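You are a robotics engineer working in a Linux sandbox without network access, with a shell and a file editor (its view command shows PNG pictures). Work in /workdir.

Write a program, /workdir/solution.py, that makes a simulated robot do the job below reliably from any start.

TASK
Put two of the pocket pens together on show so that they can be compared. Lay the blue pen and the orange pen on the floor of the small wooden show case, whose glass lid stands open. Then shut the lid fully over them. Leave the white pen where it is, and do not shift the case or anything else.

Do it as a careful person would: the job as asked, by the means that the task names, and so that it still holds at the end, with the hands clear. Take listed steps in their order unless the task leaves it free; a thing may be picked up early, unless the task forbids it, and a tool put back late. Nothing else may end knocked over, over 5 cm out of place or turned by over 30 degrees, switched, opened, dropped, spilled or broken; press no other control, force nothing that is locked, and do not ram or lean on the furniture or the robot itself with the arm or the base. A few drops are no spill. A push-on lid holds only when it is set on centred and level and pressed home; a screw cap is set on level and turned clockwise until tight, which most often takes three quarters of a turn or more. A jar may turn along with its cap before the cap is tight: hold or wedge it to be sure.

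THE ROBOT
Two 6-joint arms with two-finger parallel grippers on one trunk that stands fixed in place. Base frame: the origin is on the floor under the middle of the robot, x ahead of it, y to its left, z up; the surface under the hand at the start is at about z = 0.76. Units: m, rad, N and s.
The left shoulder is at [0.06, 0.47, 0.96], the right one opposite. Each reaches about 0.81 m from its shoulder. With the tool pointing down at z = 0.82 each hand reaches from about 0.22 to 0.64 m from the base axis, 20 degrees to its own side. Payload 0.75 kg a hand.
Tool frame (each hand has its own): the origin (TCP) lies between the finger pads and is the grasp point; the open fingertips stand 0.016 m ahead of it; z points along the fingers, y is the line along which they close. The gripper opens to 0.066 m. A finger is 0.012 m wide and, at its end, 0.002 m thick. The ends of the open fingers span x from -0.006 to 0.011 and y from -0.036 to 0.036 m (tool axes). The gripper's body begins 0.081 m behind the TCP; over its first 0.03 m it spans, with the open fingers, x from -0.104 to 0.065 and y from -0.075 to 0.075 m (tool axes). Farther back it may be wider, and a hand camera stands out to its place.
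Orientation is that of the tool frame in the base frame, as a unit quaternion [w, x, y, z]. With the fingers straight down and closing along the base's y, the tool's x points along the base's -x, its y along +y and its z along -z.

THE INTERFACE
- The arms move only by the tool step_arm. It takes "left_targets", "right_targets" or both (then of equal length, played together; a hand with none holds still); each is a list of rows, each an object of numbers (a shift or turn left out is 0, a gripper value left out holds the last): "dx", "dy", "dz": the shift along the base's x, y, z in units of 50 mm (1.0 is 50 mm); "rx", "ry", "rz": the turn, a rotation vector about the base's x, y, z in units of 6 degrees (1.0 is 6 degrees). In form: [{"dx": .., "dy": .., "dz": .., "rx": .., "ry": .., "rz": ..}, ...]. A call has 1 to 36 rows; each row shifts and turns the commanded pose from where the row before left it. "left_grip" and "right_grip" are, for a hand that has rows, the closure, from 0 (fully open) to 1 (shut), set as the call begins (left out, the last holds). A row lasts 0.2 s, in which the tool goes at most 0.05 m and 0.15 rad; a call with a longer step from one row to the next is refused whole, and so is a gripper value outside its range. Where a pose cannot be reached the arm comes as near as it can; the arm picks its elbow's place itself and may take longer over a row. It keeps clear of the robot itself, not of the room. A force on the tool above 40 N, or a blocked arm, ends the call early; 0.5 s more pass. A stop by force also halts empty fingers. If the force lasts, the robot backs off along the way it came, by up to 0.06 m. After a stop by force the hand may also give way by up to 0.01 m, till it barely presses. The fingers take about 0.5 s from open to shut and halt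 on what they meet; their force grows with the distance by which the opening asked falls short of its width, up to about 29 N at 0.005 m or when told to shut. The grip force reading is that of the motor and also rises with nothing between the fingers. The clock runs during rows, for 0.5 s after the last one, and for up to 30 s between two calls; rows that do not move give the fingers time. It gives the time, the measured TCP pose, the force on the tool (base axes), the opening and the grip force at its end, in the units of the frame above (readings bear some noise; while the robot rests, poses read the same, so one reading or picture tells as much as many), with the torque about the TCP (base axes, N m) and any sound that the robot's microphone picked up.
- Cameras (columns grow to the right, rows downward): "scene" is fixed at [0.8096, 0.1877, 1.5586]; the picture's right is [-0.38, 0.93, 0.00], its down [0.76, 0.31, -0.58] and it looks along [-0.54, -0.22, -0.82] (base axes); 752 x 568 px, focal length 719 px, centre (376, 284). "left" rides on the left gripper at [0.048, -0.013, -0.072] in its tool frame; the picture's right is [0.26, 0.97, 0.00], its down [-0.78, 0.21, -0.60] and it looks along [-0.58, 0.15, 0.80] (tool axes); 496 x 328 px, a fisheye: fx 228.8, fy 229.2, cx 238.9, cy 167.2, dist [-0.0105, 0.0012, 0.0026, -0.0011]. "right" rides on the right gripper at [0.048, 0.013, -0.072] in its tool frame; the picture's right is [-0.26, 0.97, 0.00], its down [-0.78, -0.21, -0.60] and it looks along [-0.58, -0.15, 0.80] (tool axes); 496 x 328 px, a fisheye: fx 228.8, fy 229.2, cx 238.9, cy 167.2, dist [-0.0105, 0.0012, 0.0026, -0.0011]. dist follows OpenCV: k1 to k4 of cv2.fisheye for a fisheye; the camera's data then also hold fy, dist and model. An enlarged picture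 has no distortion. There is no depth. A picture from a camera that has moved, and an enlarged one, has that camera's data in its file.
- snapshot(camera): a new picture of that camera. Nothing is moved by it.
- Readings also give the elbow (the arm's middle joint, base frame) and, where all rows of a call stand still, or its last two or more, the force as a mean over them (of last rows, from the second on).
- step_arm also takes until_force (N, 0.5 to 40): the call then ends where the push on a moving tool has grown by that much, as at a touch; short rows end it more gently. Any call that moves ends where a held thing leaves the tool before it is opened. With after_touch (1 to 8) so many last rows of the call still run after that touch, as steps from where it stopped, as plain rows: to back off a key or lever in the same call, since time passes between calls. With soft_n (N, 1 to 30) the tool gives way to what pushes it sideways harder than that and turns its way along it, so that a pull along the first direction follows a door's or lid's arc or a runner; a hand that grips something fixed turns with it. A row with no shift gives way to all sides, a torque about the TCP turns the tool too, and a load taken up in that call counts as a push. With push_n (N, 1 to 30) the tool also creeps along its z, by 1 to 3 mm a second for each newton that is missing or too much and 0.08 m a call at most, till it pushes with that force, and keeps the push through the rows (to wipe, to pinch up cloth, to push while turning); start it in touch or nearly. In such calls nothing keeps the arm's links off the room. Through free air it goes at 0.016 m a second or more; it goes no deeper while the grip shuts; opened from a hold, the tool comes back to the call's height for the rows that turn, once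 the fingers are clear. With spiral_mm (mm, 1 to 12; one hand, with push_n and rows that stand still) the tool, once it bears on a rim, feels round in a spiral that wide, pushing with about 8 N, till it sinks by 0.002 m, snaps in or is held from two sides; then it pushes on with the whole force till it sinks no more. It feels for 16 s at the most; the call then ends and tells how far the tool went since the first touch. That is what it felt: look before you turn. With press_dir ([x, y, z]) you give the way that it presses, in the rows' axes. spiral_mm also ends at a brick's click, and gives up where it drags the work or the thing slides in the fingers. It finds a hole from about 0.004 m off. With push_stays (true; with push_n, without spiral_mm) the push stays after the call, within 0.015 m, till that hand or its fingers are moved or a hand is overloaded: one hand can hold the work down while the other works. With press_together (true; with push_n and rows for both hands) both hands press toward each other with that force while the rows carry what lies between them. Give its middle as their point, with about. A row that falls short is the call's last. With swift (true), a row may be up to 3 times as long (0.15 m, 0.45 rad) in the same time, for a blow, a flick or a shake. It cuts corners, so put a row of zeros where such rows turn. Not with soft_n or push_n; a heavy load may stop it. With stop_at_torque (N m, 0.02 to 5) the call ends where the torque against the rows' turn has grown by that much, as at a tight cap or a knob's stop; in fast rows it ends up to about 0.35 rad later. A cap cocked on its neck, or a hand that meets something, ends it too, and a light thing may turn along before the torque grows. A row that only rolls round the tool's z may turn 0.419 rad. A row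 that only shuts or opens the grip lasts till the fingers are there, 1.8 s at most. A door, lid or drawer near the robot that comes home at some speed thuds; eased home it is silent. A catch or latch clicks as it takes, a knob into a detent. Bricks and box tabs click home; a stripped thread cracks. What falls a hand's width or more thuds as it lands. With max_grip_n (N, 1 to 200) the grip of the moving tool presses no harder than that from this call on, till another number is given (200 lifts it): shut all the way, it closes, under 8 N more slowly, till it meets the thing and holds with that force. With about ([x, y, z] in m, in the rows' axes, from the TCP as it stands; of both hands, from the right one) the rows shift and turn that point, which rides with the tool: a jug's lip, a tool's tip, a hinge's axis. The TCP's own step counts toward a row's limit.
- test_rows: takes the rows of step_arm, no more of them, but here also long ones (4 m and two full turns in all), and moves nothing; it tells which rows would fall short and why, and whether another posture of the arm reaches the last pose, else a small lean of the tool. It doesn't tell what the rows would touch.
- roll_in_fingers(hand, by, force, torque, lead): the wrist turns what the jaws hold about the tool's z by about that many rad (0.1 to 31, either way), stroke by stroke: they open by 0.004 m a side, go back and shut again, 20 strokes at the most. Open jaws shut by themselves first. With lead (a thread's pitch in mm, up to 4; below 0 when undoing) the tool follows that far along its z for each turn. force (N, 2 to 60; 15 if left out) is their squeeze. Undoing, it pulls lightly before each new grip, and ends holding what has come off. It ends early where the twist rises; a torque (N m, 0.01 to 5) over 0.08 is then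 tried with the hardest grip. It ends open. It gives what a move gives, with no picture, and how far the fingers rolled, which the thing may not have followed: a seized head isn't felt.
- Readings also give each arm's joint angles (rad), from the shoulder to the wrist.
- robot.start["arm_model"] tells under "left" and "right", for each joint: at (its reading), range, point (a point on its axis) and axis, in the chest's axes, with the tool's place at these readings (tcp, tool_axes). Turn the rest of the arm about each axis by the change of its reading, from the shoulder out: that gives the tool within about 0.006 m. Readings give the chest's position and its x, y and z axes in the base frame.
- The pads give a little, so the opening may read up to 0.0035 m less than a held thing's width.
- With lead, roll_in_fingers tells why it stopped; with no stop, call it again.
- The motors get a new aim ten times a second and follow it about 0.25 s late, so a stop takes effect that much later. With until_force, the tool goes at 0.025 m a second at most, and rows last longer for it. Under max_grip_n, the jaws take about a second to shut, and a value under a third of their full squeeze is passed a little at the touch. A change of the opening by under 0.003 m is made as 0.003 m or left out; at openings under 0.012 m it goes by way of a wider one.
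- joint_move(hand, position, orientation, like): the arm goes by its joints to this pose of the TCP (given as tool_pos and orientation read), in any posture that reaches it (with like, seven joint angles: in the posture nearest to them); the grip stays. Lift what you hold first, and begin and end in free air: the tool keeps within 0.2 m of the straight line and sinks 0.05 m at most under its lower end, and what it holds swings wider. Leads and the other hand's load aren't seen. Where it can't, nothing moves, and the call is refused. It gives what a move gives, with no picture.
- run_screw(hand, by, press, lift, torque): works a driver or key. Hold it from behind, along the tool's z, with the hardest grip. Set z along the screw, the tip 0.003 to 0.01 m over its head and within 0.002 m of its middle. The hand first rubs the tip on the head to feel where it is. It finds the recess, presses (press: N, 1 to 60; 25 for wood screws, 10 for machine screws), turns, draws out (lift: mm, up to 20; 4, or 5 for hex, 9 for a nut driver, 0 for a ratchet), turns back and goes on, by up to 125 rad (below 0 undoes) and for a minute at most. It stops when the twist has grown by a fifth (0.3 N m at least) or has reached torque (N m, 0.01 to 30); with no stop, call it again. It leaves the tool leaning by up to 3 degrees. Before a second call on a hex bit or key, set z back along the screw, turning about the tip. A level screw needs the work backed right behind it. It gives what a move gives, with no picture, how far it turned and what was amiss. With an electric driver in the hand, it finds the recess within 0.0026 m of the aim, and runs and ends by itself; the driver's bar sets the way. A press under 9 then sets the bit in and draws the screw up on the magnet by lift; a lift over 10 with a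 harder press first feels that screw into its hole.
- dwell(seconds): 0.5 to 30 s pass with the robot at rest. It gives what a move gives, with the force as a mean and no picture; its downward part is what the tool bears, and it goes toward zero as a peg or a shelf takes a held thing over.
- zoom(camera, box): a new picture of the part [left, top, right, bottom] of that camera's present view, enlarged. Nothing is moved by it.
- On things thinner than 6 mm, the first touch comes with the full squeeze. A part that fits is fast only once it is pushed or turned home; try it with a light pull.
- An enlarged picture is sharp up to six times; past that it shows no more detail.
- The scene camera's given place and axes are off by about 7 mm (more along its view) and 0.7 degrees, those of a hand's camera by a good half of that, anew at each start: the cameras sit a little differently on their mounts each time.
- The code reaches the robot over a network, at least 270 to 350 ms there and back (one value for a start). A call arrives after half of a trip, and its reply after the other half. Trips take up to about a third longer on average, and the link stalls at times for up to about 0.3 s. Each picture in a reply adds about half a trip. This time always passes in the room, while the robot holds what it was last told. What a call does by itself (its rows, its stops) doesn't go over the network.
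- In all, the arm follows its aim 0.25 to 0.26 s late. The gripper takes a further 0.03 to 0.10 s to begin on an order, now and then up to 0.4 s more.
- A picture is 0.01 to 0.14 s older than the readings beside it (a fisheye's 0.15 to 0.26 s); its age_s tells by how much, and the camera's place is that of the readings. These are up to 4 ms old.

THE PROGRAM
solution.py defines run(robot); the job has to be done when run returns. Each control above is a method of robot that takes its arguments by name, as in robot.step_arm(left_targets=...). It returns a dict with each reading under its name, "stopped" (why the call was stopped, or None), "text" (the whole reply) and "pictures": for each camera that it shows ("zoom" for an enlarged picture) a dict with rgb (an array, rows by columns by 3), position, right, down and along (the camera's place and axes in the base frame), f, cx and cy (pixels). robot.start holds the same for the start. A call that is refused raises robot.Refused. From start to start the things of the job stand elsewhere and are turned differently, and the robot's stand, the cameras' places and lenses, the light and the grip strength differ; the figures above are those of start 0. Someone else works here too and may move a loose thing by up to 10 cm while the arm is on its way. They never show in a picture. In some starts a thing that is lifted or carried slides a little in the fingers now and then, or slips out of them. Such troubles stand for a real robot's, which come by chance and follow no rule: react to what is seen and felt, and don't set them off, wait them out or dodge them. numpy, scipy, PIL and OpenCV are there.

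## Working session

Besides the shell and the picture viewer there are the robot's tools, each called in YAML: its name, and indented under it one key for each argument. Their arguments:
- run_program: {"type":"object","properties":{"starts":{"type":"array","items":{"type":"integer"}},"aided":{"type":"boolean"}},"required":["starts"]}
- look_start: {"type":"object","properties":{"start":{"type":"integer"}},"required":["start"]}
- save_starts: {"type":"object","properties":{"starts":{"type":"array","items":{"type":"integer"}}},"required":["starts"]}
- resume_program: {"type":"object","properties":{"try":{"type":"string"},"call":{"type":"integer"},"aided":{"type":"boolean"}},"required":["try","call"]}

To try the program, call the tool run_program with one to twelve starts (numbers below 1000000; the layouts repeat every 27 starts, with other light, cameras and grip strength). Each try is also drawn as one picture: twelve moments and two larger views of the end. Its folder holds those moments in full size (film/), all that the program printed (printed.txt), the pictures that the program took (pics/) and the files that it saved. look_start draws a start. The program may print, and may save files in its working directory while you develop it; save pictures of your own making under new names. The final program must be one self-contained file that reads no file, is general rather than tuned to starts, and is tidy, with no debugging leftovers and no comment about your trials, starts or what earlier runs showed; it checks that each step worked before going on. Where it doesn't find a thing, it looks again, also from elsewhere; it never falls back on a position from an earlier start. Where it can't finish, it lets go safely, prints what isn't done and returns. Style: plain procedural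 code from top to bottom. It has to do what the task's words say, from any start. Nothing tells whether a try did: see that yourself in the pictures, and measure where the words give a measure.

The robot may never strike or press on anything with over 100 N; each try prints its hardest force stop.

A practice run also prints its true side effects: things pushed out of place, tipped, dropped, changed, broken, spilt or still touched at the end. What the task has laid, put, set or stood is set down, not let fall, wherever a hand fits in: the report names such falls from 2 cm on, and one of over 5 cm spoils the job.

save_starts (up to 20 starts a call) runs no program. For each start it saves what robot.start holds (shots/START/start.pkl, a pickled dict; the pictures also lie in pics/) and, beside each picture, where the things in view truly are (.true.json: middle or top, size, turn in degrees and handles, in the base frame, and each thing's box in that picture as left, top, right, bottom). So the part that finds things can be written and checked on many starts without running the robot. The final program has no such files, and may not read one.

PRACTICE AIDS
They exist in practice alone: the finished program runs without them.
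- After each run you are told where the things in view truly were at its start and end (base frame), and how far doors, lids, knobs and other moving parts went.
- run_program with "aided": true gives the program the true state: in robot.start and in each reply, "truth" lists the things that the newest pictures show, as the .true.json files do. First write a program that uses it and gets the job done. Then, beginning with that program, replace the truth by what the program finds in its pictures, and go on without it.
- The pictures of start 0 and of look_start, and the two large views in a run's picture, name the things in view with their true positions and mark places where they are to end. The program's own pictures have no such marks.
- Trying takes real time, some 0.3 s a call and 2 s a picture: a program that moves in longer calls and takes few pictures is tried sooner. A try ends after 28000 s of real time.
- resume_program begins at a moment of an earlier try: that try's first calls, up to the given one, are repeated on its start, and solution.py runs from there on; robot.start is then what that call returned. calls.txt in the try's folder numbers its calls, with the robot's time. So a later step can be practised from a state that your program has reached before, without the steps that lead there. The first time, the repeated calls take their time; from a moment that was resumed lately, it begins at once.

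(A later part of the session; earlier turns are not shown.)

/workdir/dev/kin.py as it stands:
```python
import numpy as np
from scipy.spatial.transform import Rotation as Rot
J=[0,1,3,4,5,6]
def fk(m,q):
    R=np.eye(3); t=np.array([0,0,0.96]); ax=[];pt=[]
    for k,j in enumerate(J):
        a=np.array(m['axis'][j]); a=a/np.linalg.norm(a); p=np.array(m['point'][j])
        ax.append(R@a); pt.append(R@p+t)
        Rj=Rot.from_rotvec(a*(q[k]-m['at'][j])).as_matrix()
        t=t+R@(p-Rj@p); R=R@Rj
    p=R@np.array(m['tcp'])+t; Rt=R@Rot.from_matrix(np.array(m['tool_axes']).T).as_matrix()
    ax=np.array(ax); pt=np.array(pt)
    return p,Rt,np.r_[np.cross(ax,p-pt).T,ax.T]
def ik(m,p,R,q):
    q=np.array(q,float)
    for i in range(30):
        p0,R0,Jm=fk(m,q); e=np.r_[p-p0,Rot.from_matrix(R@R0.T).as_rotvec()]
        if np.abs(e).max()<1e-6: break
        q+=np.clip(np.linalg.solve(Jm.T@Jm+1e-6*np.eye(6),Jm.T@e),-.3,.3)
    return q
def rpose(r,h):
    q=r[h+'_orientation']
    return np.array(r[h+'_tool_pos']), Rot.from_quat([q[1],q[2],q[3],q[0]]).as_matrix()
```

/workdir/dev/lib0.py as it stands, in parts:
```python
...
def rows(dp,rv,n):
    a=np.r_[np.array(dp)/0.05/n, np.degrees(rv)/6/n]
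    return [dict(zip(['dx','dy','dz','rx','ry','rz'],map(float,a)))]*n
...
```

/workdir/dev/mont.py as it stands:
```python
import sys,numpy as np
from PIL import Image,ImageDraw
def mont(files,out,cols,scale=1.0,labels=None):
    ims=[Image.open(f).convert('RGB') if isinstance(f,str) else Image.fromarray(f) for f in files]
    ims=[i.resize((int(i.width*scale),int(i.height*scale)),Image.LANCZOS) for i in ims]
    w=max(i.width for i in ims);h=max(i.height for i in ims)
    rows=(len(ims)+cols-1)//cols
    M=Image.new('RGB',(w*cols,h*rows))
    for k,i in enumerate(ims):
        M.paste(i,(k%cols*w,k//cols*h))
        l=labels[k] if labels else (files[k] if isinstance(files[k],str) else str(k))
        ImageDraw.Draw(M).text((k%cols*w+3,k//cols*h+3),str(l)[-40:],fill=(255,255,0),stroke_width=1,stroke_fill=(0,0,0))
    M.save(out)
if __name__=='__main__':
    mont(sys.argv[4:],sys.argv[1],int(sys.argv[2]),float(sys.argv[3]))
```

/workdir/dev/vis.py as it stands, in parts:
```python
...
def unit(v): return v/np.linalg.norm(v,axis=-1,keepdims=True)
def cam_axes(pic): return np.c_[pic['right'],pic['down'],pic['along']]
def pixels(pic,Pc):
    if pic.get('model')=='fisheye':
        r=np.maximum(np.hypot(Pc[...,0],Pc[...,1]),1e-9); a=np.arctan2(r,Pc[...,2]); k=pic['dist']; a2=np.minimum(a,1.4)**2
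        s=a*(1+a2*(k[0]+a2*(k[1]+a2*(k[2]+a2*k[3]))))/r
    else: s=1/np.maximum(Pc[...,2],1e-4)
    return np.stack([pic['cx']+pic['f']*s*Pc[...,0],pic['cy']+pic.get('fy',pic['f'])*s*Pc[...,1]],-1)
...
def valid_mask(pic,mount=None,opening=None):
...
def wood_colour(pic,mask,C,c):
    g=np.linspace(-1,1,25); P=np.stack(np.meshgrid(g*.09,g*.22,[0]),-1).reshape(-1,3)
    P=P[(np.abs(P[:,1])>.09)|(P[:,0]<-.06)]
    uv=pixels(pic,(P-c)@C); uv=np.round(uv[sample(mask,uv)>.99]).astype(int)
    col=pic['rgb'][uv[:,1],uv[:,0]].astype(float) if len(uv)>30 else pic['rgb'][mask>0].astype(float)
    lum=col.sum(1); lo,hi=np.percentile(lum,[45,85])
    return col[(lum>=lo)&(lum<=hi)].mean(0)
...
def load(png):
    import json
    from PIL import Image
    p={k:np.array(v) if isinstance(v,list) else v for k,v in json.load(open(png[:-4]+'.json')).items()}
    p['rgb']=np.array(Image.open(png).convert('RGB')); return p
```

```bash
cd /workdir; cat > dev/an4.py <<'E'
import pickle,numpy as np,sys
sys.path.insert(0,'dev')
from kin import *
from scipy.optimize import least_squares
np.set_printoptions(precision=1,suppress=True,linewidth=200)
for run in ['005_start2','005_start29']:
    M,data=pickle.load(open(f'runs/{run}/data.pkl','rb'))
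    for h in ['right','left']:
        m=M[h]; prev=np.array(m['at'])[J]; rows=[]; Js=[]; X=[]
        for d in data:
            q=np.array(d['r'][h+'_joint angles'])[J]
            if d['h']!=h: prev=q; continue
            pm,Rm=rpose(d['r'],h); p0,R0,Jm=fk(m,q)
            qc=ik(m,d['p']-(pm-p0),d['R']@Rm.T@R0,q)
            rows.append(np.r_[q-prev,qc-q]*1000); prev=q
            # cmd rotation offset is in the tool frame
            B=np.linalg.inv(Jm)@np.block([[np.eye(3),np.zeros((3,3))],[np.zeros((3,3)),R0]]); Js.append(B); X.append(np.r_[pm,q])
        A=np.array(rows); Js=np.array(Js); X=np.array(X)
        mv=np.abs(A[:,:6])>2.5
        def res(x): return ((A[:,6:]+Js@x[:6]-np.sign(A[:,:6])*x[6:12]-x[12:18])*mv).ravel()
        s=least_squares(res,np.zeros(18),loss='soft_l1',f_scale=2); x=s.x; r=res(x).reshape(-1,6)
        print(run,h,'off',x[:6],'b',x[6:12],'o',x[12:],'mad',np.array([1.48*np.median(np.abs(r[mv[:,j],j])) for j in range(6)]),'sd',np.array([r[mv[:,j],j].std() for j in range(6)]))
        if run=='005_start2' and h=='right':
            E=A[:,6:]+Js@x[:6]
            for i in list(range(0,40))+list(range(66,90)): print(i,A[i,:6].round(),E[i].round(),X[i,:3]*1000)
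E
python3 dev/an4.py
```

```text
005_start2 right off [   0.5   -0.6    7.6  -12.6  -17.3 7478.6] b [ 3.5 20.2  6.9  3.3  5.   4.3] o [  -0.   -24.2    0.     1.4   -4.9 7477.1] mad [1.7 4.2 3.3 3.3 3.3 4.2] sd [1.7 7.5 3.4 3.8 3.8 5.1]
0 [  213.   -13.   160.    33.  -445. -1386.] [   3.  -25.    8.    6.  -14. 7472.] [331.8 -76.5 977. ]
1 [ 112.  386. -197.   -5. -240. -138.] [   3.   -2.   -7.    1.  -15. 7474.] [329.6  26.5 857. ]
2 [  7.   5. -14.  -4.   0.   3.] [   3.   -5.   -5.    5.   -5. 7478.] [328.6  31.  858.5]
3 [ 8.  2. -5. -5.  3.  9.] [   1.   -5.   -7.    2.   -3. 7479.] [325.1  34.  859.8]
4 [ 7.  0. -7. -2.  5.  9.] [   2.   -4.   -9.    5.   -2. 7477.] [323.1  36.1 861.2]
5 [  6.   2. -13.  -3.   9.   9.] [   3.   -3.   -7.    2.   -2. 7480.] [321.3  39.1 863.9]
6 [ 0.  2. -1. -2.  2. -2.] [  -4.   -7.    7.    6.  -15. 7473.] [321.5  39.4 864. ]
7 [-7.  0.  7.  3. -7. -9.] [  -4.   -8.    6.    7.  -11. 7472.] [323.9  37.  861.8]
8 [-6.  0. 10.  4. -7. -9.] [  -4.  -10.    6.    7.  -13. 7473.] [326.1  34.  858.8]
9 [-7.  0.  4.  3. -5. -7.] [  -5.  -12.   11.    8.  -14. 7469.] [328.6  32.5 857.7]
10 [ 0.  0.  3.  0. -2. -1.] [  -4.  -12.    7.    7.  -12. 7470.] [328.6  31.6 856.5]
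11 [-5.  0.  0.  2.  2. -6.] [  -3.  -15.   -1.    6.   -3. 7473.] [330.7  30.3 856.2]
12 [-2.  0. -7.  0. 10. -1.] [  -4.  -15.   -6.    6.   -2. 7473.] [331.4  29.7 858. ]
13 [ -5.   0. -10.   2.  14.  -6.] [  -3.  -17.   -4.    7.   -6. 7473.] [333.5  29.3 860.7]
14 [ -2.   0. -14.   2.  12.  -1.] [  -4.  -18.   -1.    8.   -6. 7472.] [335.5  30.5 864.7]
15 [ 0.  0.  0.  0. -2.  0.] [  -1.  -16.    7.    8.  -12. 7473.] [335.8  30.9 864.7]
16 [  0.   1.  10.   0. -12.   0.] [   2.  -16.    9.    6.  -15. 7477.] [335.4  30.1 861.9]
17 [  4.   0.  12.   0. -12.   1.] [   3.  -14.    6.    6.  -13. 7478.] [333.5  29.3 858.2]
18 [ 2.  0.  6. -2. -9.  4.] [   3.  -13.   10.    6.  -16. 7478.] [332.2  29.7 856.5]
19 [0. 0. 1. 0. 0. 0.] [   4.  -14.   11.    3.  -18. 7481.] [332.   29.6 856.2]
20 [  43.   -7.   16. -147.   53.  382.] [   5.  -48.    4.   -3.    4. 7484.] [323.7  18.7 852.4]
21 [  7. -10.  16.  -3.   1.  14.] [   3.  -46.    3.   -0.   -4. 7480.] [318.8  16.5 853.2]
22 [ 7. -9. 16. -4. -3.  7.] [   4.  -47.    3.   -2.   -4. 7482.] [315.2  14.9 852.7]
23 [ 5. -9. 15. -5. -4. 11.] [   4.  -46.    4.   -1.   -8. 7481.] [311.7  13.2 853.4]
24 [ 7. -8. 14. -3. -7. 10.] [   4.  -47.    5.   -1.   -9. 7480.] [307.6  12.2 853.5]
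25 [0. 0. 0. 0. 0. 0.] [  -2.  -38.  -10.    2.   -4. 7472.] [307.6  12.2 853.7]
26 [ -5.  -2. -16.   1.   2.  -9.] [  -4.  -28.  -11.    5.    3. 7472.] [312.1  15.7 859.3]
27 [ -3.   0. -19.   2.   7.  -7.] [  -5.  -19.   -7.    6.    1. 7467.] [315.8  19.  865.3]
28 [ -7.   0. -12.   4.   5.  -8.] [  -5.   -8.  -14.    7.    6. 7468.] [319.7  20.  869.1]
29 [ 0.  0. -2.  0.  0.  0.] [  -5.   -8.  -13.    7.    5. 7469.] [319.9  20.1 869.3]
30 [  0.   0. -17.   0.  14.   0.] [  -0.   -4.  -11.    3.    2. 7473.] [321.4  22.5 874.4]
31 [  2.   5. -16.   0.  13.   0.] [   1.   -2.  -12.    5.    3. 7476.] [321.7  25.2 877.4]
32 [  3.   5. -19.   0.  14.   1.] [   1.   -4.  -11.    6.    3. 7476.] [320.9  28.7 879.4]
33 [  3.   9. -24.   0.  15.   2.] [   1.   -5.   -7.    5.    1. 7476.] [320.5  32.3 882.2]
34 [ 0.  0.  5.  0. -3.  0.] [  -3.  -11.    6.    5.   -9. 7474.] [320.1  31.5 880.3]
35 [ -1.   0.  17.   0. -14.   0.] [  -5.  -18.    8.    5.  -11. 7473.] [319.6  28.5 874.7]
36 [ -4.   0.  19.   0. -12.  -2.] [  -5.  -23.    7.    4.   -8. 7470.] [320.1  25.1 869.2]
37 [ -3.   0.  18.   0. -14.  -1.] [  -5.  -28.    7.    4.  -10. 7470.] [320.5  21.3 864.1]
38 [0. 0. 2. 0. 0. 0.] [  -4.  -29.    7.    2.  -10. 7473.] [320.5  20.9 863.4]
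39 [  -7.    0.  -32. -131.   26.  122.] [  -2.  -40.   -6.   -7.    1. 7488.] [344.5  15.5 876.8]
66 [ -4.  32.  17.  17. -46. -28.] [  -0.   -1.    5.   -1.   -8. 7482.] [ 354.2 -202.   856.5]
67 [  0.  -6.  -9. -17.  49.  26.] [  -1.  -36.   -8.   -1.    2. 7479.] [ 349.  -205.7  859.5]
68 [ 156. -138.  119. -438. -159. 1658.] [   8.  -36.    7.   -7.   -0. 7494.] [ 345.3 -213.1  879.3]
69 [  1.   0.  21. -11. -42.  14.] [   7.   -5.    7.   -8.  -11. 7493.] [ 345.6 -212.6  875.8]
70 [  0.  27.  19.  -8. -50.  11.] [   6.    1.    6.   -7.  -11. 7492.] [ 345.4 -212.3  862.5]
71 [  2.  -6. -12.   8.  57. -11.] [   4.  -39.   -3.   -1.   -4. 7485.] [ 341.2 -216.5  865.1]
72 [ -310.   157.  -272.   435.   257. -1700.] [  -4.   -3.   -4.    5.   -1. 7472.] [ 411.8 -239.4  875.3]
73 [ -4.  28.   1.  12. -26. -21.] [  -2.   -3.   12.    5.  -16. 7476.] [ 414.3 -238.3  864.3]
74 [ -2.  30.  14.  14. -42. -20.] [   0.   -4.   12.    2.  -14. 7478.] [ 415.  -238.6  848.7]
75 [  0.   0.  -3. -12.  44.  17.] [   1.  -43.   -2.   -4.   -4. 7487.] [ 408.6 -241.6  849.5]
76 [ 227.   52. -182. -531.  -49. 2075.] [   4.   -2.  -10.   -1.    0. 7478.] [ 450.8 -190.4  873.4]
77 [  2.  25.   2. -10. -30.  12.] [   2.   -2.    4.    0.  -11. 7480.] [ 452.9 -188.5  862. ]
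78 [  0.  28.  12.  -9. -38.  16.] [   2.   -4.    6.   -2.  -13. 7478.] [ 452.9 -188.4  846.8]
79 [  0.   0.  -5.   7.  40. -12.] [   1.  -38.   -6.    5.    1. 7472.] [ 448.6 -191.8  847.3]
80 [-16. -70.  37. -71. 113. 415.] [  -5.  -49.   10.   -3.   -2. 7481.] [ 441.  -226.1  868.1]
81 [ -2.   0.  17. -11. -28.  14.] [  -4.  -24.   10.   -3.  -14. 7482.] [ 441.3 -227.   864.1]
82 [  0.   7.  21. -10. -43.  19.] [  -4.   -4.    5.   -2.  -11. 7477.] [ 442.1 -226.5  856.6]
83 [  0.  -2. -10.   8.  45. -15.] [  -4.  -38.   -5.    4.   -3. 7471.] [ 438.4 -230.1  859.1]
84 [ -78.   -2.   64.  152. -183. -723.] [  -4.  -41.    9.    9.  -15. 7466.] [ 448.9 -232.3  843.4]
85 [  0.   0.  14.   2. -49.  -2.] [  -3.  -13.    8.    2.   -9. 7476.] [ 451.7 -229.5  841.2]
86 [  0.  23.  11.  -7. -38.  11.] [  -3.   -7.    9.    2.  -11. 7474.] [ 452.3 -229.3  828.8]
87 [-2.  0.  0.  7. 43. -9.] [  -1.  -47.   -5.    2.   -0. 7474.] [ 445.7 -234.4  827.4]
88 [  94.   -9.  -51. -176.  211.  885.] [   6.  -36.   -5.   -4.   -1. 7488.] [ 427.5 -234.9  844.3]
89 [  2.   2.  -2. -11. -24.  21.] [   3.   -7.    8.   -4.  -11. 7484.] [ 431.7 -230.6  844.9]
005_start2 left off [    0.2    -1.2     8.     10.4   -16.3 -8334.9] b [ 3.9 17.4  7.3  2.6  4.3  4.3] o [   0.8  -23.8   -8.     2.8    3.8 8331.9] mad [1.5 4.1 3.1 4.2 4.6 4.6] sd [1.6 4.4 4.3 4.2 5.4 4.9]
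005_start29 right off [  -0.    -0.7    4.6  -13.9  -12.8 6566.1] b [ 3.3 20.3  8.3  2.9  6.   4. ] o [  -1.3  -16.9   -4.     2.7   -6.9 6562.3] mad [1.3 4.  2.5 2.9 2.7 3.7] sd [1.9 7.5 3.1 4.5 3.8 4.6]
005_start29 left off [    0.     -2.1     6.     16.4   -13.2 -6782. ] b [ 3.5 18.3  7.8  3.   5.2  4.7] o [   1.9  -17.9   -8.5    3.9   -1.6 6782.4] mad [1.4 4.6 3.5 3.1 4.7 2.6] sd [1.3 4.5 4.2 2.9 4.8 3.6]
```

```bash
cd /workdir; cat > dev/t7.py <<'E'
import pickle,json,sys,numpy as np,cv2
sys.path.insert(0,'dev')
from vis import *
from mont import mont
np.set_printoptions(precision=2,suppress=True,linewidth=200)
ims=[];lab=[]
for s in range(27):
    st=pickle.load(open(f'shots/{s}/start.pkl','rb')); pic=st['pictures']['scene']
    T={t['name']:t for t in json.load(open(f'shots/{s}/pics/000_scene.true.json'))['things']}
    C,c=cam_axes(pic),np.array(pic['position']); o=np.array(T['show case']['centre'])*[1,1,0]+[0,0,.76]
    wood=wood_colour(pic,valid_mask(pic),C,c-o)
    X=np.stack(np.meshgrid(np.arange(.18,.72,.002),np.arange(-.42,.42,.002),[.768],indexing='ij'),-1)[:,:,0]
    uv=pixels(pic,(X-c)@C).astype(np.float32); im=cv2.remap(pic['rgb'],uv[...,0],uv[...,1],cv2.INTER_LINEAR)
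    rel=im/wood
    f=np.stack([rel[...,0]-1.5*rel[...,2],0*rel[...,0],rel[...,2]-1.8*rel[...,0]],-1)
    print(s,o[:2],'B',*[np.r_[T[n+' slider pen']['centre'][:2],T[n+' slider pen']['yaw']] if n+' slider pen' in T else None for n in['blue','orange']],wood.round(),f.max((0,1)))
    if s%3==0: ims+= [im[::-1,::-1].copy(),(np.clip(f*2,0,1)*255).astype(np.uint8)[::-1,::-1].copy()]; lab+=[s,s]
mont(ims,'dev/m1.png',4,0.95,lab)
E
python3 dev/t7.py
```

```text
0 [ 0.43 -0.06] B [0.48 0.21 6.  ] [  0.46  -0.2  125.  ] [190. 167. 148.] [0.48 0.   0.52]
1 [0.33 0.06] B [ 0.35  0.22 60.  ] [ 0.37 -0.16 27.  ] [204. 175. 150.] [0.59 0.   0.63]
2 [0.38 0.03] B [ 0.34  0.17 24.  ] [  0.48  -0.18 -54.  ] [192. 160. 136.] [0.64 0.   0.5 ]
3 [0.48 0.  ] B [ 0.53  0.16 -6.  ] [  0.44  -0.21 -93.  ] [164. 137. 114.] [0.69 0.   0.87]
4 [ 0.43 -0.03] B [  0.4    0.12 153.  ] [  0.34  -0.12 -77.  ] [218. 193. 175.] [0.44 0.   0.29]
5 [ 0.38 -0.05] B [   0.48    0.14 -114.  ] [  0.34  -0.19 -34.  ] [210. 173. 148.] [0.61 0.   0.51]
6 [ 0.38 -0.01] B [  0.39   0.19 -11.  ] [ 0.37 -0.2  65.  ] [165. 136. 114.] [0.51 0.   0.57]
7 [ 0.48 -0.02] B [  0.48   0.17 156.  ] [  0.51  -0.21 120.  ] [189. 162. 133.] [0.61 0.   0.7 ]
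8 [ 0.33 -0.03] B [ 0.27  0.16 32.  ] [ 0.39 -0.18 27.  ] [184. 155. 129.] [0.5 0.  0.4]
9 [0.38 0.07] B [  0.36   0.21 -68.  ] [ 0.35 -0.15 49.  ] [145. 124. 109.] [0.49 0.   0.69]
10 [0.38 0.02] B [  0.31   0.16 -10.  ] [  0.47  -0.15 -57.  ] [188. 174. 157.] [0.56 0.   0.48]
11 [0.43 0.07] B [ 0.48  0.21 79.  ] [   0.41   -0.14 -101.  ] [179. 153. 136.] [0.38 0.   0.58]
12 [0.45 0.05] B [   0.48    0.22 -129.  ] [  0.36  -0.16 -54.  ] [183. 155. 135.] [0.56 0.   0.64]
13 [ 0.48 -0.05] B [  0.51   0.13 -44.  ] [   0.42   -0.18 -125.  ] [218. 193. 169.] [0.44 0.   0.53]
14 [0.43 0.05] B [  0.33   0.18 160.  ] [ 0.31 -0.1  -5.  ] [213. 203. 181.] [0.58 0.   0.54]
15 [ 0.38 -0.07] B [   0.31    0.1  -173.  ] [   0.43   -0.25 -121.  ] [183. 163. 140.] [0.5  0.   0.47]
16 [0.38 0.03] B [   0.33    0.14 -159.  ] [  0.45  -0.19 -90.  ] [191. 162. 139.] [0.56 0.   0.56]
17 [0.43 0.05] B [ 0.33  0.1  57.  ] [   0.3    -0.14 -101.  ] [165. 136. 117.] [0.77 0.   0.8 ]
18 [ 0.43 -0.05] B [  0.51   0.14 -24.  ] [ 0.41 -0.19 33.  ] [201. 178. 155.] [0.55 0.   0.43]
19 [0.38 0.11] B [  0.47   0.24 -80.  ] [ 0.46 -0.03 -9.  ] [192. 176. 169.] [0.63 0.   0.33]
20 [0.38 0.06] B [ 0.34  0.19 10.  ] [  0.43  -0.19 110.  ] [214. 188. 165.] [0.42 0.   0.4 ]
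21 [0.43 0.02] B [  0.42   0.2  157.  ] [  0.51  -0.2  127.  ] [218. 173. 143.] [0.59 0.   0.59]
22 [0.48 0.03] B [ 0.46  0.2  68.  ] [  0.41  -0.2  148.  ] [202. 182. 169.] [0.54 0.   0.39]
23 [0.33 0.03] B [   0.37    0.2  -140.  ] [  0.43  -0.13 -74.  ] [179. 151. 130.] [0.4  0.   0.65]
24 [0.33 0.03] B [ 0.45  0.14 91.  ] [ 0.37 -0.1  27.  ] [201. 183. 158.] [0.55 0.   0.49]
25 [0.38 0.03] B [  0.32   0.17 101.  ] [ 0.45 -0.21 58.  ] [163. 148. 133.] [0.67 0.   0.53]
26 [0.43 0.04] B [0.42 0.2  1.  ] [ 0.5  -0.19 30.  ] [208. 189. 167.] [0.48 0.   0.5 ]
```

View /workdir/dev/m1.png

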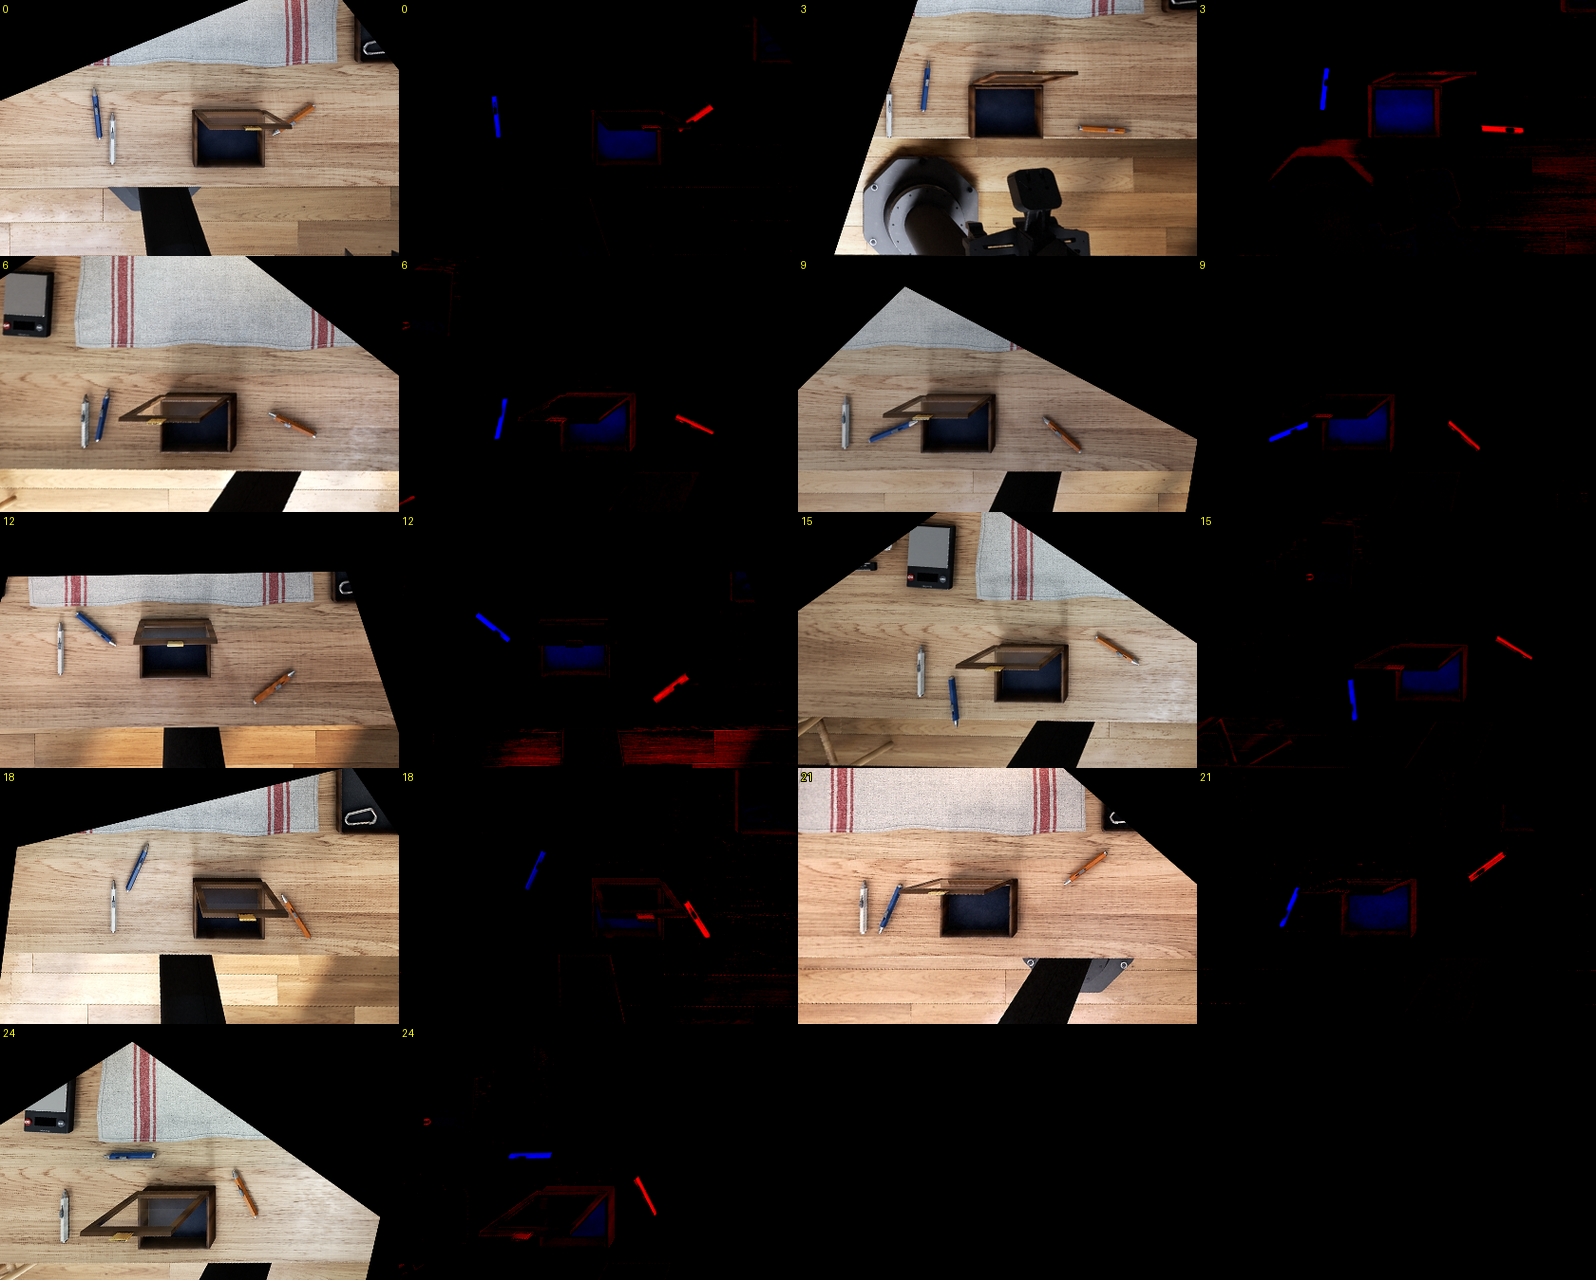

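```bash
cd /workdir; cat > dev/t8.py <<'E'
import pickle,json,sys,numpy as np,cv2
sys.path.insert(0,'dev')
from vis import *
from mont import mont
ims=[]
for s in [0,4,7,3]:
    st=pickle.load(open(f'shots/{s}/start.pkl','rb')); pic=st['pictures']['scene']
    C,c=cam_axes(pic),np.array(pic['position']); im=(255*(pic['rgb']/255)**.5).astype(np.uint8).copy(); print(c)
    for x,z,col in [(.17,.90,(255,0,0)),(.17,.86,(0,255,0)),(.15,.90,(0,0,255)),(.19,.90,(255,255,0))]:
        P=np.c_[np.full(30,x),np.linspace(-.4,.4,30),np.full(30,z)]
        for u in pixels(pic,(P-c)@C): cv2.circle(im,(int(u[0]),int(u[1])),1,col,-1)
    ims.append(im)
mont(ims,'dev/m1.png',2,1)
for run in ['005_start2']:
    for L in pickle.load(open(f'runs/{run}/log.pkl','rb')): print(L['h'],np.percentile(L['pic']['rgb'][:150].reshape(-1,3),80,axis=0),end='; ')
E
python3 dev/t8.py
```

```text
[0.8096 0.1877 1.5586]
[0.8154 0.2152 1.4159]
[ 0.344  -0.5907  1.5191]
[0.5587 0.3714 1.6023]
right [187. 164. 155.]; right [198. 184. 181.]; right [229. 222. 216.]; right [228. 213. 201.]; right [206. 197. 194.]; right [181. 166. 158.]; right [179. 165. 161.]; right [194. 182. 181.]; left [181. 159. 137.]; left [181. 161. 140.]; left [184. 169. 149.]; left [165. 146. 125.]; left [180. 160. 140.]; left [183. 152. 127.]; left [171. 150. 130.]; left [186. 161. 136.]; 
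```

View /workdir/dev/m1.png

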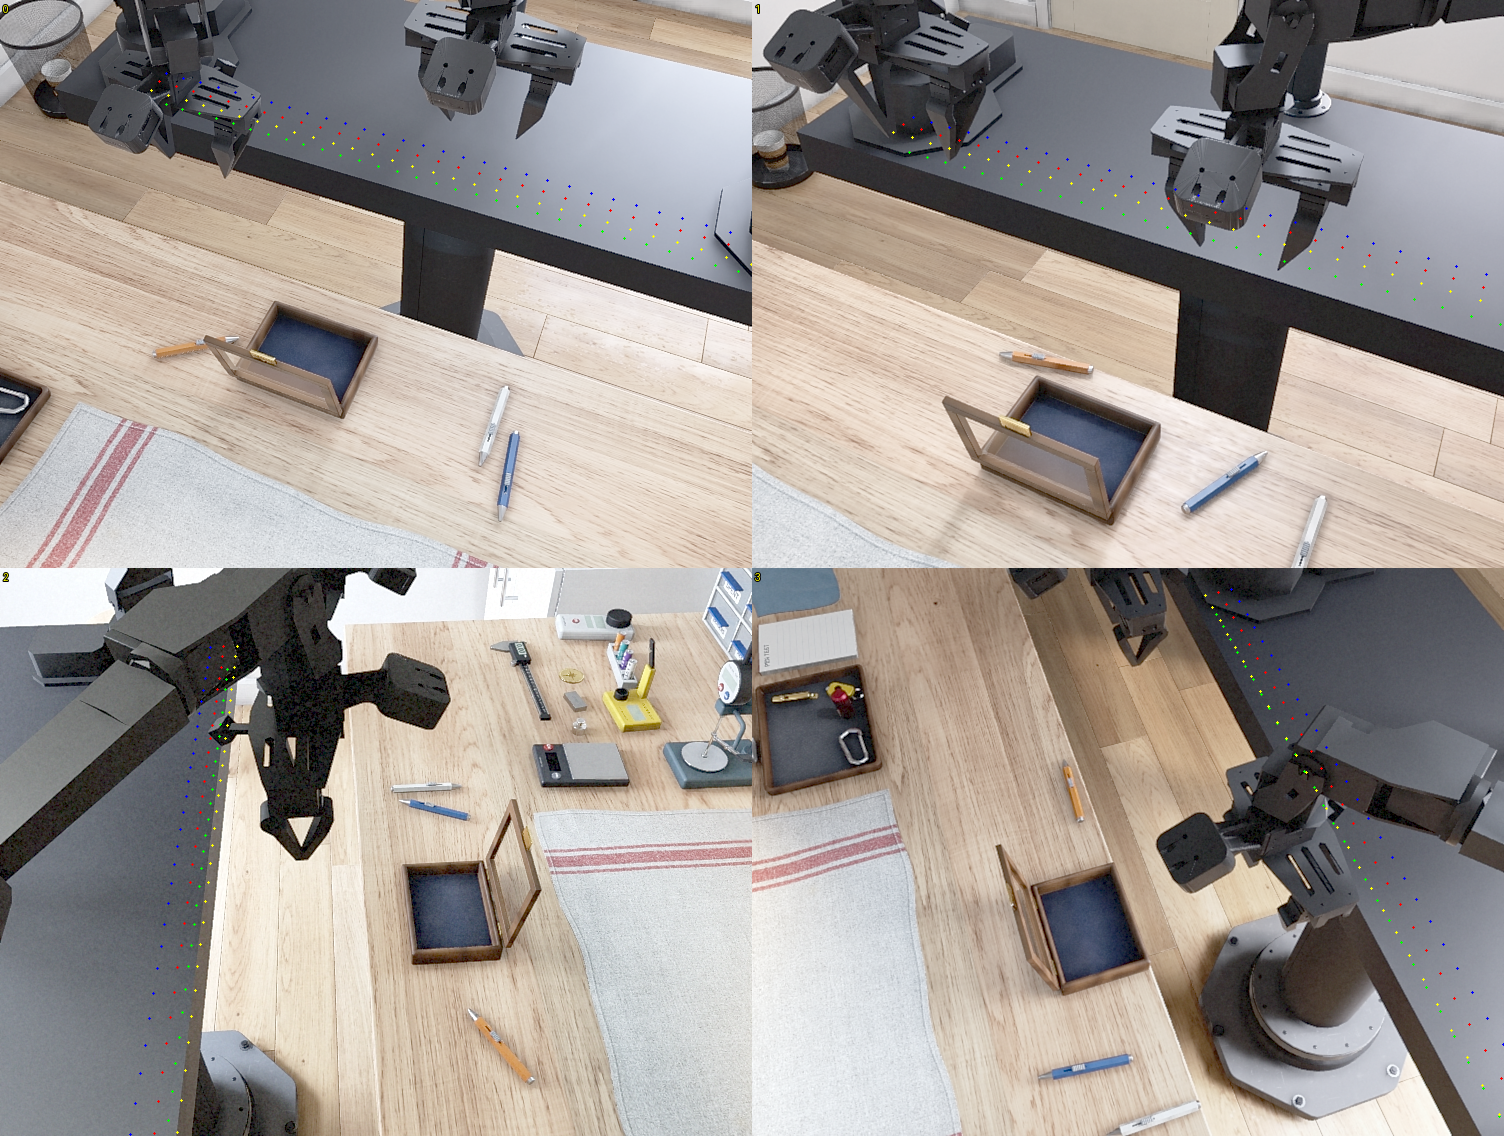

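```bash
cd /workdir; cat > dev/t8.py <<'E'
import pickle,json,sys,numpy as np,cv2
sys.path.insert(0,'dev')
from vis import *
obs={'top':[(0,580,228),(4,1400-752,291),(7,201,332),(3,1420-752,962-568)],'bot':[(0,580,260),(4,1400-752,333),(7,213,332),(3,1420-752,1003-568)]}
for k,v in obs.items():
    A=[];b=[]
    for s,u,w in v:
        pic=pickle.load(open(f'shots/{s}/start.pkl','rb'))['pictures']['scene']
        d=cam_axes(pic)@[(u-pic['cx'])/pic['f'],(w-pic['cy'])/pic['f'],1]; n=unit(np.array([d[2],-d[0]])); A.append(n); b.append(n@np.array(pic['position'])[[0,2]])
    x=np.linalg.lstsq(np.array(A),np.array(b),rcond=None)[0]; print(k,x,np.array(A)@x-b)
E
python3 dev/t8.py; python3 - <<'E'
import pickle
st=pickle.load(open('/workdir/shots/7/start.pkl','rb'))
print({k:v for k,v in st.items() if k not in('pictures','arm_model','text')}); print({k:v for k,v in st['pictures']['left'].items() if k!='rgb'})
E
```

```text
top [0.17249845 0.86582177] [ 0.00516594 -0.0014929   0.00304034 -0.00657335]
bot [0.17041777 0.807282  ] [ 0.00737454 -0.00165069  0.00486288 -0.01035839]
{'stopped': None, 't': 0.0, 'left_tool_pos': [0.3202, 0.1518, 1.032], 'left_orientation': [-0.004, 0.001, 1.0, 0.005], 'left_contact_force': [-0.6, 0.7, -0.3], 'left_wrist_torque': [0.04, 0.0, -0.04], 'left_opening': 0.066, 'left_grasp_force': 0.0, 'left_joint angles': [0.885, 0.185, 0.0, 1.428, 0.0, 1.543, 0.883], 'left_elbow': [0.132, 0.3821, 1.244], 'right_tool_pos': [0.3142, -0.1645, 1.0953], 'right_orientation': [-0.003, 0.0, 1.0, -0.003], 'right_contact_force': [0.6, -0.2, 0.0], 'right_wrist_torque': [-0.01, 0.06, 0.01], 'right_opening': 0.066, 'right_grasp_force': 0.1, 'right_joint angles': [0.876, 0.147, 0.0, 1.267, 0.002, 1.735, 0.876], 'right_elbow': [0.126, -0.3909, 1.248], 'chest position': [0.0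, -0.0001, 0.96], 'chest axes': [[1.0, 0.0, 0.0], [0.0, 1.0, 0.0], [0.0, 0.0, 1.0]]}
{'position': array([0.2722, 0.1381, 1.1044]), 'right': array([-0.2557,  0.9666,  0.011 ]), 'down': array([0.7802, 0.1996, 0.5929]), 'along': array([ 0.5709,  0.1602, -0.8052]), 'f': 228.8, 'cx': 238.9, 'cy': 167.2, 'fy': 229.2, 'dist': array([-0.0105,  0.0012,  0.0026, -0.0011]), 'model': 'fisheye', 'age_s': 0.206}
```

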